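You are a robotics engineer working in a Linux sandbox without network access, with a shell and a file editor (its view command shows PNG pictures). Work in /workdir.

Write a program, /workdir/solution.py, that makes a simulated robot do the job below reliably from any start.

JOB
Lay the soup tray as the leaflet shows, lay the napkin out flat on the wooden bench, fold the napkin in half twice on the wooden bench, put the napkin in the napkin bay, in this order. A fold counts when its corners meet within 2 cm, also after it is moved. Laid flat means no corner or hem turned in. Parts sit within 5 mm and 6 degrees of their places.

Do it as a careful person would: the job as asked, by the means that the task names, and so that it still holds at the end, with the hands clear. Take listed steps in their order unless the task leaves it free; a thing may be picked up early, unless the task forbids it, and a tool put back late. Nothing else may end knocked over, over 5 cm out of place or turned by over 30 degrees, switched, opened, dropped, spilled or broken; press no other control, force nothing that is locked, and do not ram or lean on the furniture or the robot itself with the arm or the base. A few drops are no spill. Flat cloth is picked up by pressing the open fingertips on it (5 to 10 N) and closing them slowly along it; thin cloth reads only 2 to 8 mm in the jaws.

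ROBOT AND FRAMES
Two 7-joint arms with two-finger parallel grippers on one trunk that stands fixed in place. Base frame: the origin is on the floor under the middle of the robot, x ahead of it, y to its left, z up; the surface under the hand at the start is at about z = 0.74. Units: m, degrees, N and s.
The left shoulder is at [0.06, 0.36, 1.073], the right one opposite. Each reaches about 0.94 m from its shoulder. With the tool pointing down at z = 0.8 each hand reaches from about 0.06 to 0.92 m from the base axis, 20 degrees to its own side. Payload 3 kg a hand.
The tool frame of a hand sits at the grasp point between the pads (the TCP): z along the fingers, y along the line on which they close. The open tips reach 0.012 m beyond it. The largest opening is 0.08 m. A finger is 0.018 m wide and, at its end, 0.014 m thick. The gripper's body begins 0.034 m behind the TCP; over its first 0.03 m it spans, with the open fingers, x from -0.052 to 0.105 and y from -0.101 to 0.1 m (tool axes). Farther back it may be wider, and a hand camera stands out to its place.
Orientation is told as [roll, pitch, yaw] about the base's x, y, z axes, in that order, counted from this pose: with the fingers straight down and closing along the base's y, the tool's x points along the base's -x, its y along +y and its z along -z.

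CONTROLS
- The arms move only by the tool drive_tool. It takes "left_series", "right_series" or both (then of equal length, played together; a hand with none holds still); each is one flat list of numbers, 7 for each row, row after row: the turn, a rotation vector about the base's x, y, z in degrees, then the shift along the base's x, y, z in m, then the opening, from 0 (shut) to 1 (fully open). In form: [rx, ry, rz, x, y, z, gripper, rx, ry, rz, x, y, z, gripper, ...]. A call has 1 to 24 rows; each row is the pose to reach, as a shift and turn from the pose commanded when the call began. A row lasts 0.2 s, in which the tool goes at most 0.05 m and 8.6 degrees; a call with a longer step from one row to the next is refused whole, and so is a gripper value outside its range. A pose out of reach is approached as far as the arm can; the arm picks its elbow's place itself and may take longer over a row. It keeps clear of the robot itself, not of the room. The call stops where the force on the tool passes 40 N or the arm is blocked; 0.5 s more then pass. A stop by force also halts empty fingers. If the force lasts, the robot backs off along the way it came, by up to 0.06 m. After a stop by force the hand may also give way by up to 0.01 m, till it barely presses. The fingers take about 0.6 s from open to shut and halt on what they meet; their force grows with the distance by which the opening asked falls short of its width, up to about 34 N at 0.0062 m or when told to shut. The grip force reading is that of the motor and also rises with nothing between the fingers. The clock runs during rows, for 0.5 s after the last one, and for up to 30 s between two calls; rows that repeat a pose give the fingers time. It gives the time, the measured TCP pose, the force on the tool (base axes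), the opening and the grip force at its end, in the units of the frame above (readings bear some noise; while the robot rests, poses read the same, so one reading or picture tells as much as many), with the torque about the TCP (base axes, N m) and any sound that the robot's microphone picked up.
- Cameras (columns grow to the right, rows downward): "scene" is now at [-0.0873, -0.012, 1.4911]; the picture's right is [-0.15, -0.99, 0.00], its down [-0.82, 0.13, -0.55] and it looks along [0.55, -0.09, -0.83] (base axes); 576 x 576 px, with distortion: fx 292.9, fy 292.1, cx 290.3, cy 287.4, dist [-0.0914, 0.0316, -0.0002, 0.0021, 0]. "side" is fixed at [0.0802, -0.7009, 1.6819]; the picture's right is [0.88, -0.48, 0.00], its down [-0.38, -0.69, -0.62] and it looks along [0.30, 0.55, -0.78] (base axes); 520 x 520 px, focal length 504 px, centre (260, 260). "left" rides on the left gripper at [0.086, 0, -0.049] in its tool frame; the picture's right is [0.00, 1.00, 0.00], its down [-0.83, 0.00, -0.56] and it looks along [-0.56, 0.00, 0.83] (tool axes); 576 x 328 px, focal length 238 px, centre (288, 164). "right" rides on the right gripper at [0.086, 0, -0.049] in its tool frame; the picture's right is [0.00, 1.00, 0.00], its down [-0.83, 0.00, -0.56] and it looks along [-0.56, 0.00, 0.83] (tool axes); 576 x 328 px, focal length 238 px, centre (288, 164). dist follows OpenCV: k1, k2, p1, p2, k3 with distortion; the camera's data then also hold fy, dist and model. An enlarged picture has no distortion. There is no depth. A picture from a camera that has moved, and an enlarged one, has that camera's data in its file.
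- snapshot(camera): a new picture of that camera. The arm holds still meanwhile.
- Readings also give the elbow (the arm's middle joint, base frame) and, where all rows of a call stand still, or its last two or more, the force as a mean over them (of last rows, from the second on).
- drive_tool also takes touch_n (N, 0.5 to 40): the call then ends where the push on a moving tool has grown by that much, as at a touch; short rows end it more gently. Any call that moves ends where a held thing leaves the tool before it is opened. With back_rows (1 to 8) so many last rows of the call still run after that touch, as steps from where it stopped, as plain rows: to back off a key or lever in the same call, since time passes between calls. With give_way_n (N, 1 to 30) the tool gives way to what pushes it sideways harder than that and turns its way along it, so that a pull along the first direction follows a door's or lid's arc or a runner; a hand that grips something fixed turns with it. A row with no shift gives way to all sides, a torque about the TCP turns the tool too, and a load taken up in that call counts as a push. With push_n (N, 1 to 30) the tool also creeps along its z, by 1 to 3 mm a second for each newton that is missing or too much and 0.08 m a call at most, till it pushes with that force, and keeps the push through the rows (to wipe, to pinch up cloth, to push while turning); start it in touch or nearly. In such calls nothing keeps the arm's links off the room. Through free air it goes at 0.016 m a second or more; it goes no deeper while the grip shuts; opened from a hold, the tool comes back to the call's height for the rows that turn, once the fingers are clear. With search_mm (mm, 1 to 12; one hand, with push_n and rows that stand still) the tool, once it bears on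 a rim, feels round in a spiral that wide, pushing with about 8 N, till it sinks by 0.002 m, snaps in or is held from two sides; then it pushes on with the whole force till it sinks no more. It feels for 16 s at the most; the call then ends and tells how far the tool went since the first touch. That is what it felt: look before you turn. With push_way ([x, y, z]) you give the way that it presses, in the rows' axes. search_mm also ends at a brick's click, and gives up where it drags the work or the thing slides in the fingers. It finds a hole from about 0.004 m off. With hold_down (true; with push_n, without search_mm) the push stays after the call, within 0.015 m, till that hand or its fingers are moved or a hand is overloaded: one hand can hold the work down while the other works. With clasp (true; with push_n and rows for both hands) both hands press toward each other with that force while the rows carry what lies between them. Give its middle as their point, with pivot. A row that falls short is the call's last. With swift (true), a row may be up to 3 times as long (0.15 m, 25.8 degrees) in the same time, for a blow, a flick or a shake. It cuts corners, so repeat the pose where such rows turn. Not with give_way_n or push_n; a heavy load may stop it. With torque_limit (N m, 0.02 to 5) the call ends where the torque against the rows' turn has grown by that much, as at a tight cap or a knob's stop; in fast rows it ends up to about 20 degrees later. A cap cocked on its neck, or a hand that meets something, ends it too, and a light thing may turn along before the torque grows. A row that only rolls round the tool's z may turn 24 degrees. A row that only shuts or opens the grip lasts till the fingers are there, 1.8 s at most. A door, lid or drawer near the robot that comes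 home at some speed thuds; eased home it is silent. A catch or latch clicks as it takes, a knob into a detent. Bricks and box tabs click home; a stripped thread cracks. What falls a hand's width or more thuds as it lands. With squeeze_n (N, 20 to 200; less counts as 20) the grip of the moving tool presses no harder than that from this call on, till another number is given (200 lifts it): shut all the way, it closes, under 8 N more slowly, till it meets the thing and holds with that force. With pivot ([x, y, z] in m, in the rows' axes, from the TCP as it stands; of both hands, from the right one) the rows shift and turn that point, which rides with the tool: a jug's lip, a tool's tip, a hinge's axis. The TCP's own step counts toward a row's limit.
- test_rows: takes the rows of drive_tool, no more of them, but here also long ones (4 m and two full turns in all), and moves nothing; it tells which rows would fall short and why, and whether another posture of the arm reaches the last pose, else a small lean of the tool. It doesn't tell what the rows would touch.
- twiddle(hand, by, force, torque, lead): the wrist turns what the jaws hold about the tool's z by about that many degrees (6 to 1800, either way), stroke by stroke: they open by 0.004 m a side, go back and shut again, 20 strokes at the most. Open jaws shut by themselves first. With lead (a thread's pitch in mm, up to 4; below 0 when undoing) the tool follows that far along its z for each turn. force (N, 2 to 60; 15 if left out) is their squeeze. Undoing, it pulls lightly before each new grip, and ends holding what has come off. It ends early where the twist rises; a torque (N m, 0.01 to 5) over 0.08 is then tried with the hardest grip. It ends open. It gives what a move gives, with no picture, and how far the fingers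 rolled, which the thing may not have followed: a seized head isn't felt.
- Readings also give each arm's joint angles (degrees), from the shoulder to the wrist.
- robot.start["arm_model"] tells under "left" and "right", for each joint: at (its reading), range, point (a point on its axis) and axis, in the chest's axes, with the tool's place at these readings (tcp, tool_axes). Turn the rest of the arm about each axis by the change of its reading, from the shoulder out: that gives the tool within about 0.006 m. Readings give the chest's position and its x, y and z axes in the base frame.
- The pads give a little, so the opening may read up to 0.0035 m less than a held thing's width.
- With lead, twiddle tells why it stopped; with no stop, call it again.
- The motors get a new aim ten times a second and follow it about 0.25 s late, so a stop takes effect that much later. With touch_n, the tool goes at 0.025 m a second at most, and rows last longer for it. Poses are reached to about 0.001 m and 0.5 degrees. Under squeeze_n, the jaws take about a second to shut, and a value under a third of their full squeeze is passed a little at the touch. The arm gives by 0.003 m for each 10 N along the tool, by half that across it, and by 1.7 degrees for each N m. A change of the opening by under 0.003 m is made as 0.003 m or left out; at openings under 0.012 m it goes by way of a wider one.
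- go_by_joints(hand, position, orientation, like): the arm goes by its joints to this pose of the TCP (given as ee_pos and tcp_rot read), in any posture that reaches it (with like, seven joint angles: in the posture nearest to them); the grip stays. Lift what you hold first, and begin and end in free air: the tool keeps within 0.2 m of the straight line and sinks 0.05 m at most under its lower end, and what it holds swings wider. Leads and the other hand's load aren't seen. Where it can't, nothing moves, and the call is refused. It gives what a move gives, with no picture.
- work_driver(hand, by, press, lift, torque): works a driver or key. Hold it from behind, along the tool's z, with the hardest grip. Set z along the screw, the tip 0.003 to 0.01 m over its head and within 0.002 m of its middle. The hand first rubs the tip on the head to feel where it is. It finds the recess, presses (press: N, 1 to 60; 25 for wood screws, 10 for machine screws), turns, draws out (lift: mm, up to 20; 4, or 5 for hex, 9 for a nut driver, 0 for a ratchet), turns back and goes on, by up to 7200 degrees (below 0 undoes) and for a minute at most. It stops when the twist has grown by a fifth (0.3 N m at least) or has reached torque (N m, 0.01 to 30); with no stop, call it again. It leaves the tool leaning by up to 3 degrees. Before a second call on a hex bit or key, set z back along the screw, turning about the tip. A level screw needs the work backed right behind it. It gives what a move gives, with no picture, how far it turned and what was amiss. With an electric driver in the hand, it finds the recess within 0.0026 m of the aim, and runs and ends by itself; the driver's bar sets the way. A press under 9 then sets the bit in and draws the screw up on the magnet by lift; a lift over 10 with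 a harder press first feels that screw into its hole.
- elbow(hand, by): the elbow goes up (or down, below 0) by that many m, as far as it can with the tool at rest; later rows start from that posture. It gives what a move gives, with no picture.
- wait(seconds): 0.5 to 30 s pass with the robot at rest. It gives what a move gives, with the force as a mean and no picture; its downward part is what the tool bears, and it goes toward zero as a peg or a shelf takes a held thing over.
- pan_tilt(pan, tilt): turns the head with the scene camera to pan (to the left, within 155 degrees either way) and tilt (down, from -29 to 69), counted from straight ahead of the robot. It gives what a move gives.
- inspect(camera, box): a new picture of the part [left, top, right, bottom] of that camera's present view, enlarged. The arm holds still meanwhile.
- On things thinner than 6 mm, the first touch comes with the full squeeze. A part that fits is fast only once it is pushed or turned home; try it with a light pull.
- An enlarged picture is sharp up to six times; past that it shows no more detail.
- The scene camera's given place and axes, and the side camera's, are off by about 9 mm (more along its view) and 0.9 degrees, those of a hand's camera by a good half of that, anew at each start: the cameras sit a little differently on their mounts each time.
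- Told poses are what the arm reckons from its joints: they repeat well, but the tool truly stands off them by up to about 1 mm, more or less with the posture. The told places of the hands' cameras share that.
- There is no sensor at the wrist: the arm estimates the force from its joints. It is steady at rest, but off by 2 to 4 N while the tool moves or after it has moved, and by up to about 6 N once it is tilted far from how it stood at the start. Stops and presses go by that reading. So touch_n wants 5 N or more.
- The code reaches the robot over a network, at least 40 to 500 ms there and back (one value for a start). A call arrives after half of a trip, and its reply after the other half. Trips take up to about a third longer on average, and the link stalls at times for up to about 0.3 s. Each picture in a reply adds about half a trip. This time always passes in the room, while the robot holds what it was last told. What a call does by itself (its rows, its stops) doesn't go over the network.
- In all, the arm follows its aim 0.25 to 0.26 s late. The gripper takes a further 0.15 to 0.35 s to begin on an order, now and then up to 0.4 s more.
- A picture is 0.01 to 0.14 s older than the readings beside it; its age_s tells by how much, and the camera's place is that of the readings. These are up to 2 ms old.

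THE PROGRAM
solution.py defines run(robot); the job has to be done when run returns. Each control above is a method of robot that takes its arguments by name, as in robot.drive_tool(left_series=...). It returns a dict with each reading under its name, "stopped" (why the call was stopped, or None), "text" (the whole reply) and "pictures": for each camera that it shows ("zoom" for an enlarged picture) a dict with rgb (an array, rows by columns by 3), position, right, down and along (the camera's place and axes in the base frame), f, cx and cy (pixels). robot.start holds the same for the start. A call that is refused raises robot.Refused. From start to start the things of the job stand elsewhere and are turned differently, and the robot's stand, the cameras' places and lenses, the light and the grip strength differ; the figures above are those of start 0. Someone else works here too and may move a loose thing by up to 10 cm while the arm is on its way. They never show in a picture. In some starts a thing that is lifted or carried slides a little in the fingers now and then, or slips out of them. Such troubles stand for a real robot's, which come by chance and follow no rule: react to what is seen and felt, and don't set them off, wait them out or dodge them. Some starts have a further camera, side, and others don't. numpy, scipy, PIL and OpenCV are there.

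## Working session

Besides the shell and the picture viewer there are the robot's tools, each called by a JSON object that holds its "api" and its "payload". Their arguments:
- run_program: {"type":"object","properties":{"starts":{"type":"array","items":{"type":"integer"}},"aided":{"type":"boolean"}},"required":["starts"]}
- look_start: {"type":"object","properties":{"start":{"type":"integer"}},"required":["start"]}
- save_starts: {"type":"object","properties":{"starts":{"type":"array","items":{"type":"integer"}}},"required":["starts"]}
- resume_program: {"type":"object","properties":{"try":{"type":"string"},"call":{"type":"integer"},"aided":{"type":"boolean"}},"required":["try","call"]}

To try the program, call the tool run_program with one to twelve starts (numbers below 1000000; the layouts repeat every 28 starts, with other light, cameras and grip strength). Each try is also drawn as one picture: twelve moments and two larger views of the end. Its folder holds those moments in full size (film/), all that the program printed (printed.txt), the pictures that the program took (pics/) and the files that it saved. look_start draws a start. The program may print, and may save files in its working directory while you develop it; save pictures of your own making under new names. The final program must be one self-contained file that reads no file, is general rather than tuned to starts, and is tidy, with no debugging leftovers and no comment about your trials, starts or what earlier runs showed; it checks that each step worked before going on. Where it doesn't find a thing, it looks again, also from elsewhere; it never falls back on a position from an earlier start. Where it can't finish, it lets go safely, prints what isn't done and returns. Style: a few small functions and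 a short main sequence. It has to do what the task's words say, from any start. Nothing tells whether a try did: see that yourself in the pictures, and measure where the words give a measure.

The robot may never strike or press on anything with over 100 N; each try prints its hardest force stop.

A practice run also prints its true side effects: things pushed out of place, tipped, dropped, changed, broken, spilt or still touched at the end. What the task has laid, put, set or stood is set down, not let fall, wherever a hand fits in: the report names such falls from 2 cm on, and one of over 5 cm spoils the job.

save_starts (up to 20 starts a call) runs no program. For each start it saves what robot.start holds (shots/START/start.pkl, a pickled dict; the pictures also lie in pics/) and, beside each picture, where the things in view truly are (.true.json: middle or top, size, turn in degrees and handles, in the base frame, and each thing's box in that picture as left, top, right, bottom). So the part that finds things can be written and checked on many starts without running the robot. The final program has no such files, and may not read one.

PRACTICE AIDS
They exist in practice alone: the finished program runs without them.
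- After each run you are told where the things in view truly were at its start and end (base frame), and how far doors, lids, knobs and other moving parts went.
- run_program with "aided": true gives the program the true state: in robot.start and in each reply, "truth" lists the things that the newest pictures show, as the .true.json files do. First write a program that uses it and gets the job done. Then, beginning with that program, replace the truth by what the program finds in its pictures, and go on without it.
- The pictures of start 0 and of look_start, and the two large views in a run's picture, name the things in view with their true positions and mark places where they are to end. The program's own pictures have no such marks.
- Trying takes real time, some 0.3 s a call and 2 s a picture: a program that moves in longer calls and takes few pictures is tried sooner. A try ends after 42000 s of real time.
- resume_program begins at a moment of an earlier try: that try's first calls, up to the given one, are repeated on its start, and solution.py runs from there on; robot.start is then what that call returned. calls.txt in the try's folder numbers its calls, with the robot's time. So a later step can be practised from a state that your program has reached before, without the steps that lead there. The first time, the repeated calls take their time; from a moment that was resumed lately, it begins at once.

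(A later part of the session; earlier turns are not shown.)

View /workdir/view/a.png

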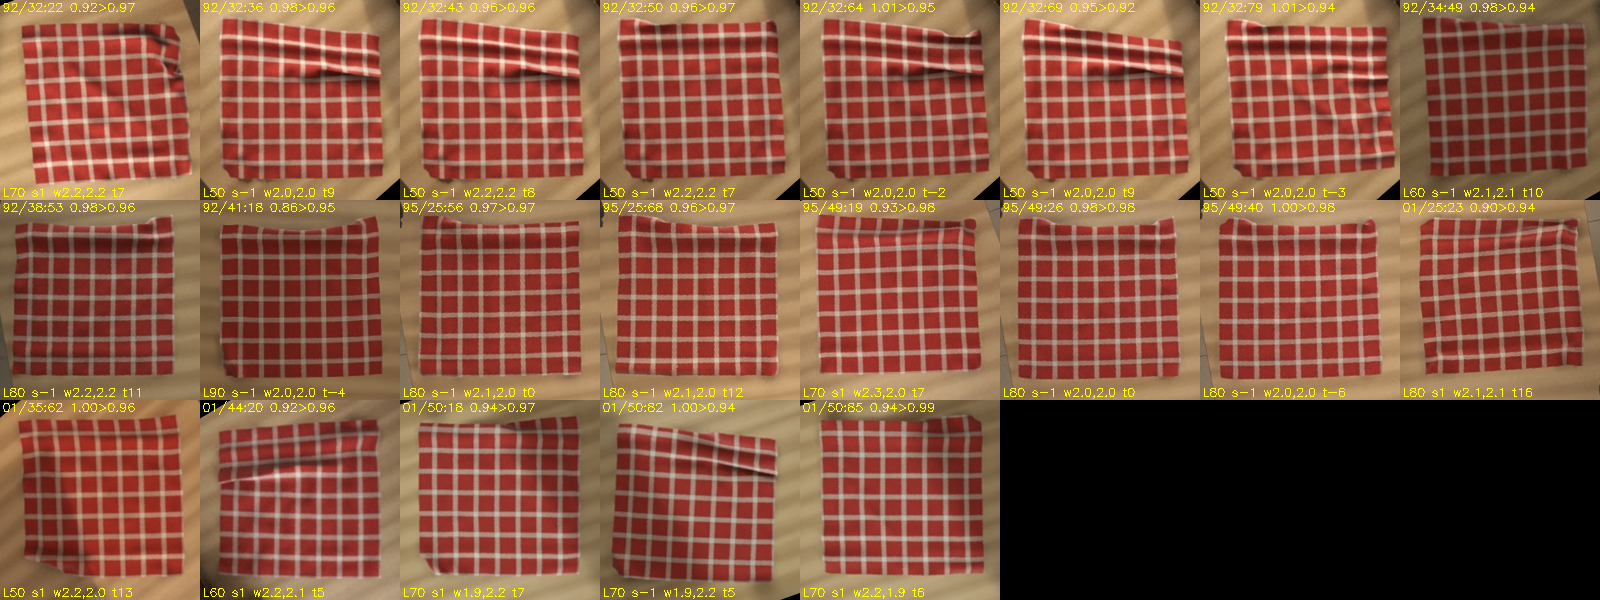

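```bash
cd /workdir; wc -l part/*; cat part/85_folding*
```

```text
    69 part/10_basics.py
    98 part/20_views.py
   164 part/25_arms.py
   126 part/30_tray.py
    93 part/40_ware.py
   162 part/45_find.py
   238 part/50_bench.py
   228 part/60_laying.py
   128 part/70_napkin.py
   305 part/80_holding.py
   286 part/82_spreading.py
   193 part/85_folding.py
    39 part/90_main.py
  2129 total


# ---------------------------------------------------------------- folding the napkin

# A folded napkin is taken by its faces where it juts out over the bench's left edge, ASIDE from its corners.
JUT, ASIDE = 0.025, 0.066
# The way of the fold from hanging free to lying: how far it is from its end, how high, and how far the hands lean.
DRAPE = [(0.215, 0.165, 38), (0.195, 0.137, 38), (0.15, 0.124, 38), (0.11, 0.095, 38), (0.07, 0.06, 38), (0.04, 0.035, 38), (0, 0.035, 38)]


def drape(end):
    return [end.poses(PLEAT + FOOT - back, z, tilt) for back, z, tilt in DRAPE]


def plan_fold(bench, corners, last):
    """The middle line by which the flat napkin is best taken, rather the one that halves the hem held last, and where it is to end."""
    def cost(end):
        middle = end.middle - SIDE / 4 * towards(end.way)
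        is_clear = is_free(bench, relief, on_tray([*middle, end.way], box((-0.09, -0.155, 0), (0.085, 0.155, 0), 0.03)), 0.008)
        sliding, way = effort(relief, {"left": fingertips(middle + 0.08 * towards(end.line), 0.014, tool(0))}), drape(end)
        leaning = max(abs(rotation[2, 0]) for poses in way for _, rotation in poses.values())
        return (max(awkwardness(relief, poses) for poses in way) + crossing(end, PLEAT + FOOT) / 2 + sliding + 20 * leaning
                + abs(end.line - 90) / 4 + 8 * (bench.left - middle[1]) + 100 * (not is_clear))

    relief, holds = bench.relief(), creases(corners)
    hold = min(holds, key=lambda hold: hold_effort(relief, hold) + (6 * (towards(hold.line) @ towards(last.line)) ** 2 if last else 0))
    ends = [Hold((x, bench.left - y), line, side, hold.half) for x in np.arange(0.51, 0.68, 0.02) for y in np.arange(0.17, 0.33, 0.03)
            for line in (70, 80, 90) for side in (-1, 1)]
    end = min(ends, key=cost)
    note("fold 1", str(hold), hold_effort(relief, hold), str(end), cost(end), "last", str(last))  # DEV
    return next(other for other in holds if other.side == end.side and abs(other.line - hold.line) < 1), end


def fold_once(bench, sheet, last):
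    """Lift the flat napkin by its middle line and lay it down with both halves together.

    Returns the strip and the way that its open edge faces.
    """
    arms, (hold, end) = bench.arms, plan_fold(bench, sheet.corners(90), last)
    hover(bench, hold.astride(0.045), GAPE)
    take(arms, hold, np.zeros(2))
    carry(arms, hold, end, PLEAT + FOOT - DRAPE[0][0], *DRAPE[0][1:])
    stopped = arms.go(*drape(end)[1:], step=0.02, hold=1)
    note_cloth(arms, "draped")  # DEV
    require(not stopped and holding(arms) == list(HANDS), "the napkin could not be laid down folded")
    let_slip(bench, {hand: position - 0.03 * rotation[:, 2] for hand, (position, rotation) in drape(end)[-1].items()})
    strip = look_at_napkin(bench, end.middle - SIDE / 4 * towards(end.way), 0.3)
    note("strip", sides_of(strip.corners(end.line)), strip.share)  # DEV
    note_fold(1)  # DEV
    require(np.all(abs(sides_of(strip.corners(end.line)) - [SIDE, SIDE / 2, SIDE, SIDE / 2]) < 0.014), "the first fold is not even")
    return strip, end.way + 180


def slide(bench, start, end, spin):
    """Press the open left fingertips on the napkin and draw it along, turning it by spin."""
    arms = bench.arms
    hover(bench, {"left": fingertips(start, 0.014, tool(-spin / 2))}, 0.05)
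    press(arms, ["left"])
    z = arms.pose("left")[0][2]
    arms.go({"left": (at(end, z), tool(spin / 2))}, rows=int(max(distance(start, end) / 0.012, abs(spin) / 4)) + 1, hold=2, push_n=7)
    withdraw(bench)


def bring_to_edge(bench, sheet, way):
    """Slide the napkin till its side that faces way juts out. Returns its corners, those of that side first and as if level."""
    corners = sheet.corners(way + 90)
    lengths = sides_of(corners)[[3, 1], None]
    nearest, farthest = np.interp(bench.left, (0.54, 0.69), (0.53, 0.44)), np.interp(bench.left, (0.59, 0.69), (0.6, 0.48))
    for _ in range(6):
        along = unit((corners[:2] - corners[:1:-1]).sum(0))
        corners[:2] = corners[:1:-1] + lengths * along
        front, spin = corners[:2].mean(0), (270 - heading(along)) % 360 - 180
        note("edge", front[1] - bench.left, spin, corners)  # DEV
        if abs(front[1] - bench.left - JUT) < 0.005 and abs(spin) < 7 and front[0] < farthest + 0.02:
            return corners
        start = front - 0.07 * along
        end = np.array([np.clip(start[0], nearest, farthest), bench.left + JUT - 0.07])
        slide(bench, start, end, spin)
        corners = look_at_napkin(bench, end + [0, 0.07 - lengths.mean() / 2], 0.2 + lengths.mean() / 2.3).corners(180)
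    raise Unfinished("the napkin could not be brought to the bench's edge")


def take_by_faces(bench, corners, side, aside):
    """Grip the drooping side from below and above, near its far (side 1) or near corner. Returns where the fingertips are."""
    arms, along = bench.arms, unit((corners[:2] - corners[:1:-1]).sum(0))
    way, xy = heading(along), corners[int(side < 0)] + side * aside * unit(corners[1] - corners[0])
    xy += along * (bench.left + 0.0025 - xy[1]) / along[1]

    def jaws(out, z, opening):
        return {"left": (*fingertips(xy + (out - opening / 4) * along, z + 0.433 * opening, tool(way - 90), way, 60), opening)}

    bench.travel("left", *jaws(0.08, 0.07, 0.07)["left"])
    require(not arms.go(jaws(0.06, -0.034, 0.07), jaws(0, -0.034, 0.07), step=0.03, hold=1), "the hand cannot get to the bench's edge")
    arms.go(jaws(0, -0.002, 0.04), jaws(0, 0, 0.008), rows=4)
    arms.shut(["left"])
    note_snap(arms, "face", None, ["left"])  # DEV
    require(holding(arms) == ["left"], "the fingers missed the napkin")
    return xy


def let_slip(bench, away):
    """Open the fingers wide under the napkin's edge and draw each hand away to its position."""
    bench.arms.go({hand: (None, None, GAPE) for hand in away}, rows=4, hold=2)
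    note_cloth(bench.arms, "open")  # DEV
    bench.arms.go({hand: (position,) for hand, position in away.items()}, step=0.012, hold=1)
    withdraw(bench)


def fold_again(bench, strip, side):
    """Take the strip's left end by its faces and roll it over onto its right end."""
    arms, corners = bench.arms, bring_to_edge(bench, strip, 90)
    start, back = take_by_faces(bench, corners, side, ASIDE), unit((corners[:1:-1] - corners[:2]).sum(0))
    way, end = heading(back), 2 * (corners.mean(0) - start) @ back - 0.01
    arc = [fingertips(start + run * back, z, tool(way + 90), way, tilt) for run, z, tilt in (
        (0.01, 0.02, -56), (0.04, 0.05, -25), (0.09, 0.07, 10), (0.14, 0.07, 35), (0.2, 0.055, 40), (end, 0.035, 40))]
    note("arc", bench.relief().crowding(hand_points(GAPE) @ arc[-1][1].T + arc[-1][0]))  # DEV
    stopped = arms.go(*({"left": pose} for pose in arc), step=0.02, hold=1)
    note_snap(arms, "turned", None, ["left"])  # DEV
    require(not stopped and holding(arms) == ["left"], "the napkin could not be turned over")
    let_slip(bench, {"left": arc[-1][0] - 0.03 * arc[-1][1][:, 2]})
    quarter = look_at_napkin(bench, corners.mean(0) + SIDE / 4 * back, 0.26)
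    note("quarter", sides_of(quarter.corners(90)), quarter.share)  # DEV
    note_fold(2)  # DEV
    require(np.all(abs(sides_of(quarter.corners(90)) - SIDE / 2) < 0.017), "the second fold is not even")
    return quarter


def plan_bay(bench, hang, aside):
    """The poses that lay the napkin into the bay, same side up, and leave it; it hangs so far below the fingers, so far to one side."""
    def poses(way, tilt):
        end = on_tray(bench.tray, BAY) + (hang - SIDE / 4 - 0.01) * towards(way) + 0.75 * aside * towards(way - 90)
        steps = [(-hang - 0.008, 0.27), (-hang - 0.008, hang + 0.02), (-hang, hang - 0.002), (-hang / 2 + 0.012, hang / 2 + 0.022),
                 (0, 0.025 + max(tilt, 0) / 2000), (0.045, 0.055)]
        return [fingertips(end + run * towards(way), z + FLOOR - BENCH, tool(way - 90), way, tilt) for run, z in steps]

    def cost(option):
        way = poses(*option)
        strained = max(strain("left", *pose) for pose in way[1:])
        crowding = max(relief.crowding(hand_points(GAPE) @ rotation.T + position) for position, rotation in way[2:])
        return crowding + 1.5 * strained ** 2 + 40 * max(strained - 0.9, 0) + (40 - option[1]) / 8

    relief = bench.relief()
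    options = list(itertools.product(bench.tray[2] + np.arange(0, 360, 90), (40, 33, 26, 18, 10, 0, -12)))
    note("bay", min(options, key=cost), min(map(cost, options)))  # DEV
    return poses(*min(options, key=cost))


def put_in_bay(bench, quarter, side):
    """Take the folded napkin by its faces next to its corners, and lay it into the bay."""
    arms, corners = bench.arms, bring_to_edge(bench, quarter, 90 - 90 * side)
    bench.follow_tray("left", bench.view("left", bench.tray, 0.34, heading(at(bench.tray, 0) - SHOULDER["left"]), 10))
    start = take_by_faces(bench, corners, side, 0.045)
    way = heading((corners[:2] - corners[:1:-1]).sum(0))
    poses = plan_bay(bench, (start - corners[2:].mean(0)) @ towards(way), (start - corners.mean(0)) @ towards(way - 90))
    lift = [fingertips(start - back * towards(way), z, tool(way - 90), way, tilt) for back, z, tilt in ((0.005, 0.03, 50), (0.08, 0.12, 15), (0.12, 0.27, 0))]
    arms.go(*({"left": pose} for pose in lift), step=0.025)
    bench.travel("left", *eased("left", *poses[0]))
    note_cloth(arms, "over bay")  # DEV
    stopped = arms.go({"left": poses[1]}, step=0.035, hold=3) or arms.go(*({"left": pose} for pose in poses[2:-1]), step=0.015, hold=1)
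    note_snap(arms, "in bay", None, ["left"])  # DEV
    require(not stopped and holding(arms) == ["left"], "the napkin could not be carried")
    let_slip(bench, {"left": poses[-1][0]})


def check_bay(bench):
    """See that the napkin lies folded within its bay."""
    sheet = look_at_napkin(bench, on_tray(bench.tray, BAY), 0.26)
    corners, reach = sheet.corners(bench.tray[2]), abs(in_tray(bench.tray, sheet.outline) - BAY).max()
    note("laid", sides_of(corners), reach)  # DEV
    note_fold(3)  # DEV
    note_quarter(bench, corners)  # DEV
    require(reach < 0.11 and 0.1 < sides_of(corners).min() and sides_of(corners).max() < 0.185, "the napkin did not come to lie well in its bay")


def serve_napkin(bench):
    """Spread, fold and put away the napkin; whatever does not come out well is begun anew."""
    squares, near = survey(bench), (0.8, bench.left - 0.2)
    bench.travel("right", *STANDBY)
    for _ in range(6):
        sheet, last = spread(bench, squares, near)
        note_fold(0)  # DEV
        try:
            strip, way = fold_once(bench, sheet, last)
            side = np.sign(towards(way)[0])
            bench.rest("right")
            put_in_bay(bench, fold_again(bench, strip, side), side)
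            check_bay(bench)
            return bench.rest("left")
        except Unfinished as trouble:
            note("TROUBLE", trouble)  # DEV
            withdraw(bench)
            near = sheet.middle
    raise Unfinished("the napkin could not be folded evenly")
```

```bash
cd /workdir; cat part/80_holding*
```

```text
# ---------------------------------------------------------------- handling the napkin

# The fingers, opened by GAPE, gather a pleat that is PLEAT wide, FOOT from the hem and INSET from the corner.
GAPE, PLEAT, FOOT, INSET = 0.046, 0.038, 0.019, 0.011
PUSH, FIRM_PUSH = 9, 16
DROP = SIDE - PLEAT - FOOT
HANG = DROP + 0.035
# A lay by two hands: how far the hands are out from its end, how high, and how far they lean.
# It begins SWEEP behind, so that the lower hem is brushed along the bench.
SWEEP, AMIDST = DROP + 0.06, 0.12
SLOPE = [(0.015 - SWEEP, DROP - 0.005, 0), (-0.228, 0.223, 0), (-0.167, 0.165, 0), (-0.107, 0.108, -17), (-0.047, 0.05, -34)]
LANDING = [(-0.01, 0.03, -34), (-0.003, 0.022, -31), (0, 0.014, -27), (0, 0.009, -22), (0, 0.007, 5)]
STANDBY = (np.array([0.38, -0.18, 1.03]), tool(60))


def fingertips(xy, z, rotation, way=0, tilt=0):
    """The pose with the fingertips z above this place of the bench and the hand leant by tilt towards way."""
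    rotation = turn(at(towards(way + 90), 0), tilt) @ rotation
    return at(xy, BENCH + z) - 0.012 * rotation[:, 2], rotation


class Hold:
    """Both hands at a hem, half a span from its middle. line runs from right to left hand, way out over the hem."""

    def __init__(self, middle, line, side, half):
        self.middle, self.line, self.side, self.half, self.way = np.asarray(middle), line, side, half, line + 90 * side
        self.ends = dict(zip(HANDS, middle + half * np.outer([1, -1], towards(line))))

    @classmethod
    def between(cls, a, b, inset=0.0):
        """The hold on the hem from a to b that has the cloth on its left."""
        line = (heading(b - a) + 22) % 180 - 22
        return cls((a + b) / 2, line, -np.sign(towards(line) @ (b - a)), distance(a, b) / 2 - inset)

    def to(self, middle, line):
        return Hold(middle, line, self.side, self.half)

    def within(self, hem, shift):
        """This hold on that wider one: at its right end (shift -1), in its middle (0) or at its left end (1)."""
        return self.to(hem.middle + shift * (hem.half - self.half) * towards(hem.line), hem.line)

    def wider(self, by):
        return Hold(self.middle, self.line, self.side, self.half + by)

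    def reversed(self):
        """The hold that has the shut fingers in the same places and faces the other way."""
        return Hold(self.middle - 2 * (PLEAT + FOOT) * towards(self.way), self.line, -self.side, self.half)

    def corners(self):
        return dict(zip(HANDS, self.middle + (self.half + INSET) * np.outer([1, -1], towards(self.line))))

    def poses(self, out=0.0, z=0.0, tilt=0, opening=0.0):
        """The inner fingers behind the pleat, or so far out from there. The hands lean apart for room and reach."""
        poses = {}
        for hand, outward in zip(HANDS, (self.line, self.line + 180)):
            xy = self.ends[hand] + (out + opening / 2 - PLEAT - FOOT) * towards(self.way)
            reach = max(distance(xy + 0.207 * np.sin(np.radians(a)) * towards(self.way), SHOULDER[hand]) for a in (tilt, max(tilt, 0)))
            lean = max(15 * ramp(self.half, 0.11, 0.06), 20 * ramp(reach, 0.765, 0.83),
                       22 * ramp(self.half, 0.125, 0.09) * ramp(self.line, 85, 60) * (z > 0.085))
            pose = fingertips(xy - 0.009 * min(lean / 10, 1) * towards(outward), z + 0.009 * np.sin(np.radians(lean)),
                              tool(outward + 180, -lean), self.way, tilt)
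            poses[hand] = eased(hand, *pose) if z > 0.05 else pose
        return poses

    def astride(self, z, tilt=0):
        """The open fingers over the place of the pleat."""
        return self.poses((PLEAT - GAPE) / 2, z, tilt, GAPE)

    def __str__(self):  # DEV
        return _fmt((self.middle, float(self.line), int(self.side), self.half))  # DEV


def awkwardness(relief, poses):
    """The cost of these poses by room, by reach, and by how near the right hand is to the left shoulder."""
    cost = 0
    for hand, (position, rotation) in poses.items():
        strained = strain(hand, position, rotation)
        cost += relief.crowding(hand_points(GAPE) @ rotation.T + position) + 1.5 * strained ** 2 + 40 * max(strained - 0.9, 0)
    return cost + (150 * max(0.34 - off_left_shoulder(*poses["right"]), 0) if "right" in poses else 0)


def off_left_shoulder(position, rotation):
    return min(distance(position - back * rotation[:, 2], SHOULDER["left"]) for back in (0, 0.207))


def effort(relief, poses):
    """The cost of pressing in these poses; near its shoulder the left arm judders when it presses on cloth."""
    return awkwardness(relief, poses) + (200 * max(0.475 - off_left_shoulder(*poses["left"]), 0) if "left" in poses else 0)


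def crossing(hold, out=0.0):
    """The cost of the right arm's coming near the left one, with the hands so far out from this hold."""
    x, y = hold.middle + (out - PLEAT - FOOT) * towards(hold.way)
    excess = [(y - 0.26 - 0.0042 * hold.line) / 0.025, (x - 0.56 - 0.006 * hold.line) / 0.03, (20 - hold.line) / 20, (hold.line - 120) / 20]
    return np.sum(np.maximum(excess, 0) ** 2)


def hold_effort(relief, hold):
    return effort(relief, hold.astride(0.008)) + crossing(hold)


def hang_effort(hold, out):
    """The cost of holding the napkin up so far out from this hold."""
    poses = hold.poses(out, HANG)
    stretched, (x, y, _) = max(stretch(hand, *pose) for hand, pose in poses.items()), poses["right"][0]
    return 40 * max(stretched - 0.75, 0) + crossing(hold, out) / 2 + 500 * (max(0.26 - x, 0) + max(y - 0.39, 0))


def is_free(bench, relief, points, margin):
    """Whether all these places are on the bare bench."""
    on_bench = (points[:, 0] > bench.front + margin) & (points[:, 1] < bench.left - margin)
    return on_bench.all() and relief.grown[(-1, *cells(points))].max() < BENCH + 0.005


def creases(corners):
    """The holds that pinch the flat napkin up along one of its two middle lines, to be drawn out to either side."""
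    middles = (corners + np.roll(corners, -1, 0)) / 2
    holds = [Hold.between(middles[k], middles[k - 2], INSET) for k in range(4)]
    return [hold.to(hold.middle + (FOOT + PLEAT / 2) * towards(hold.way), hold.line) for hold in holds]


def survey(bench, pitch=0.025):
    """The places where the napkin can be spread: for each, by the way that a hem faces, its cost, its hold and the cost of halving it."""
    relief, squares = bench.relief(), []
    points = box((-0.155, -0.155, 0), (0.155, 0.155, 0), 0.03)
    for x, y, slope in itertools.product(np.arange(0.18, 0.4, pitch), np.arange(0.17, 0.46, pitch), range(0, 90, 10)):
        middle = np.array([bench.front + x, bench.left - y])
        if is_free(bench, relief, on_tray([*middle, slope], points), 0.015):
            corners = middle + SIDE / 2 ** 0.5 * towards(slope - 45 + np.arange(0, 360, 90)).T
            hems = [Hold.between(corners[k], corners[k - 3], INSET) for k in range(4)]
            halving = [hold_effort(relief, hold) for hold in creases(corners)[:2]]
            squares.append({slope + 90 * k: (hold_effort(relief, hem), hem, halving[k % 2]) for k, hem in enumerate(hems)})
    return squares if len(squares) > 120 or pitch < 0.015 else survey(bench, pitch / 2)


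def holding(arms):
    return [hand for hand in HANDS if 0.0006 < arms.width(hand) < 0.012 and arms.opening[hand] == 0]


def has_brought(arms, poses, within):
    """Whether both hands are this near to their poses and still hold the cloth."""
    return holding(arms) == list(HANDS) and all(np.linalg.norm(arms.pose(hand)[0] - poses[hand][0]) < within for hand in HANDS)


def hover(bench, poses, opening):
    """Bring the hands to these poses from above, one after the other and each in its natural posture."""
    arms, middle = bench.arms, np.mean([position for position, _ in poses.values()], axis=0)
    for hand, (position, rotation) in poses.items():
        above = eased(hand, at(position + 0.05 * unit(position - middle), BENCH + 0.17), rotation)
        bench.travel(hand, *above, opening)
        arms.repose(hand, *above)
    lower = {hand: (at(position, max(position[2], BENCH + 0.06)), rotation) for hand, (position, rotation) in poses.items()}
    require(not arms.go(lower, poses, hold=1), "the hands cannot get to the napkin")


def press(arms, hands):
    """Let the fingertips sink from just above the cloth till they bear on it."""
    for rows, push in ((5, 7), (3, PUSH), (3, PUSH), (3, PUSH), (3, PUSH)):
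        before = [arms.pose(hand)[0][2] for hand in hands]
        require(not arms.go({hand: () for hand in hands}, rows=rows, push_n=push), "the fingers met something hard")
        if push == PUSH and all(z - arms.pose(hand)[0][2] < 0.0015 or arms.state[hand + "_contact_force"][2] > 7 for z, hand in zip(before, hands)):
            break
    require(all(arms.pose(hand)[0][2] < BENCH + 0.037 for hand in hands), "something hard lies under the napkin")


def work_fingers(arms, hands, opening, outward, push=PUSH):
    """Open or close the fingers slowly while they press; with outward, only the finger on that side moves."""
    goal = {}
    for hand in hands:
        position, rotation = arms.pose(hand)
        goal[hand] = position + (opening - arms.opening[hand]) / 2 * (rotation[:2, 1] @ outward) * rotation[:, 1], None, opening
    arms.go(goal, rows=10, hold=2 * (opening > 0.012), push_n=push)


def pinch(arms, hands, outward):
    """Press the open fingertips on the cloth, close them slowly along it and grip what they have gathered."""
    press(arms, hands)
    work_fingers(arms, hands, 0.008, outward)
    arms.go({hand: (arms.pose(hand)[0] + 0.001 * UP, None, 0.0) for hand in hands}, hold=2)
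    if any(arms.state[hand + "_grip_force"] < 15 for hand in hands):
        arms.go({hand: (arms.pose(hand)[0] + 0.002 * UP,) for hand in hands}, hold=3)
    if weak := [hand for hand in holding(arms) if arms.state[hand + "_grip_force"] < 8]:
        arms.go({hand: (None, None, 0.014) for hand in weak}, hold=1)
        arms.go({hand: (None, None, 0.0) for hand in weak}, hold=4)
        note("WEAK", weak, [arms.state[hand + "_grip_force"] for hand in weak])  # DEV
    note_cloth(arms, "pinched")  # DEV
    arms.misses = 0 if holding(arms) == list(hands) else arms.misses + 1
    if arms.misses and len(hands) == 2:
        press(arms, hands)
        work_fingers(arms, hands, GAPE, outward)
    require(not arms.misses, "the fingers missed the napkin")


def lower_cloth(bench, hands):
    """Lower the cloth that these hands hold onto the bench, well in from its edges. Returns why that stopped, or None."""
    relief, poses = bench.relief(), {hand: bench.arms.pose(hand) for hand in hands}
    middle = np.mean([position for position, _ in poses.values()], axis=0)
    shift = (middle[2] > BENCH + 0.1) * at(np.clip(middle[:2], (bench.front + 0.2, -1), (1, bench.left - 0.13)) - middle[:2], 0)
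    drop = max(-max(relief.rise(hand_points(GAPE) @ r.T + p + shift)[1] for p, r in poses.values()) - 0.006, 0)
    return bench.arms.go(*({hand: (p + shift - z * UP,) for hand, (p, _) in poses.items()} for z in (0, drop)), step=0.03)


def part_arms(arms):
    """Give room to arms that are in each other's way."""
    for hand, shift in (("left", (0, 0.05, 0.03)), ("right", (0, -0.04, 0.005))):
        stopped = arms.go({hand: (arms.pose(hand)[0] + shift,)}, step=0.02)
        note("PART", hand, stopped)  # DEV


def withdraw(bench):
    """Set down any cloth that is still held, open the fingers, and take the hands up and the right one away."""
    arms = bench.arms
    if holding(arms) and lower_cloth(bench, holding(arms)) and holding(arms) == list(HANDS):
        arms.go({"right": (None, None, 0.03)}, rows=3)
        bench.travel("right", *STANDBY)
        lower_cloth(bench, ["left"])
    if holding(arms):
        arms.go({hand: (None, None, 0.03) for hand in holding(arms)}, rows=3)
    for _ in range(4):
        low = {hand: arms.pose(hand) for hand in HANDS if arms.pose(hand)[0][2] < BENCH + 0.12}
        lift = [{hand: (at(position, BENCH + heights[hand]) - 0.02 * rotation[:, 2],) for hand, (position, rotation) in low.items()}
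                for heights in ({"left": 0.08, "right": 0.08}, {"left": 0.17, "right": 0.11})]
        if not low or not arms.go(*lift, rows=2) or arms.pose("right")[0][1] < 0.15:
            break
        part_arms(arms)
    if arms.pose("right")[0][1] > STANDBY[0][1] + 0.02:
        bench.travel("right", *STANDBY)


def aim_at_corners(bench, hold):
    """The hold on the two corners that the hands' cameras show about at those of this one."""
    corners = [Sheet(bench.look(hand), xy, BENCH + 0.001).corner_near(xy, (hold.way, heading(xy - hold.middle)))
               for hand, xy in hold.corners().items()]
    note_corners(hold, corners)  # DEV
    require(all(corner is not None for corner in corners), "the napkin's corners are not where they should be")
    return Hold((corners[0] + corners[1]) / 2, heading(corners[0] - corners[1]), hold.side, distance(*corners) / 2 - INSET)


def take(arms, hold, outward):
    """Pinch up a pleat with both hands; after a miss, with more weight on one finger or the other."""
    tilt = (0, 0.7, -0.7)[arms.misses % 3]
    require(not arms.go(hold.astride(0.012, tilt), hold=1), "the hands cannot get to the napkin")
    pinch(arms, HANDS, outward)


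def carry(arms, hold, end, out, height, tilt=0):
    """Turn the hold till the arms do not cross, lift the napkin to this height, and bring it so far out from this end."""
    way = [hold.poses(z=0.04)]
    if hold.line < (55 if height > 0.2 else 35):
        pivot = hold.ends["right"] + 0.3 * (end.middle - hold.middle)
        way += [hold.to(pivot + hold.half * towards(line), line).poses(z=0.09) for line in np.linspace(hold.line, 60, 4)[1:]]
        hold = hold.to(pivot + hold.half * towards(60), 60)
    start = hold.to(hold.middle - (height - 0.2) * 0.7 * towards(hold.way), hold.line)
    shift = end.middle + out * towards(end.way) - start.middle
    shares = np.linspace(0, 1, int(max(abs(end.line - start.line) / 15, np.linalg.norm(shift) / 0.08)) + 2)
    way += [end.to(start.middle + s * shift, start.line + s * (end.line - start.line)).poses(0, height, s * tilt) for s in shares]
    if arms.go(*way, step=0.04, hold=2) and holding(arms) == list(HANDS):
        arms.go(way[-1], step=0.04)
    note_cloth(arms, "hang")  # DEV
    if not has_brought(arms, way[-1], 0.025):
        arms.go(start.poses(z=min(arms.pose("left")[0][2] - BENCH, height)), step=0.04)
        raise Unfinished("the napkin could not be carried")


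def widest(hold):
    """The hold, as wide as drawing its hem taut can make it."""
    return hold.wider(min(0.03, SIDE / 2 - INSET + 0.008 - hold.half))


def draw_taut(arms, end, out):
    """Move the hands apart till the hem between them is taut. Returns the hold with that span."""
    def span(poses):
        return distance(*(position for position, _ in poses))

    def reached():
        return wide.wider((span(map(arms.pose, HANDS)) - span(wide.poses(out, HANG).values())) / 2)

    wide = widest(end)
    arms.go(wide.poses(out, HANG), step=0.0015, touch_n=5)
    if 0 < (short := SIDE / 2 - INSET + 0.004 - reached().half) < 0.008:
        arms.go(reached().wider(short).poses(out, HANG), step=0.001, touch_n=5)
    note("taut", end.half, reached().half - end.half, arms.state["stopped"] is not None)  # DEV
    return reached().wider(-0.001)


def shake(arms, hold, out):
    """Shake the hanging napkin, so that what is turned in at its lower hem falls open."""
    note_cloth(arms, "unshaken")  # DEV
    arms.go(*5 * [hold.poses(out + 0.07, HANG), hold.poses(out - 0.07, HANG)], hold.poses(out, HANG), step=0.15, hold=3, swift=True)
    note_cloth(arms, "shaken")  # DEV


def set_down(arms, end):
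    """Set the held hem down with its foot outwards, step back with the inner fingers, and draw the pleat flat with the outer ones."""
    outward = towards(end.way)
    arms.go(*(end.poses(*step) for step in LANDING), step=0.02, hold=1)
    require(has_brought(arms, end.poses(*LANDING[-1]), 0.01), "the napkin could not be set down")
    press(arms, HANDS)
    work_fingers(arms, HANDS, 0.036, -outward)
    level = {hand: (arms.pose(hand)[0] + at(0.001 * outward, -0.002), rotation) for hand, (_, rotation) in end.poses().items()}
    arms.go(level, rows=3, hold=3, push_n=FIRM_PUSH)
    work_fingers(arms, HANDS, 0.078, outward, FIRM_PUSH)
    note_snap(arms, "opened", end)  # DEV
```

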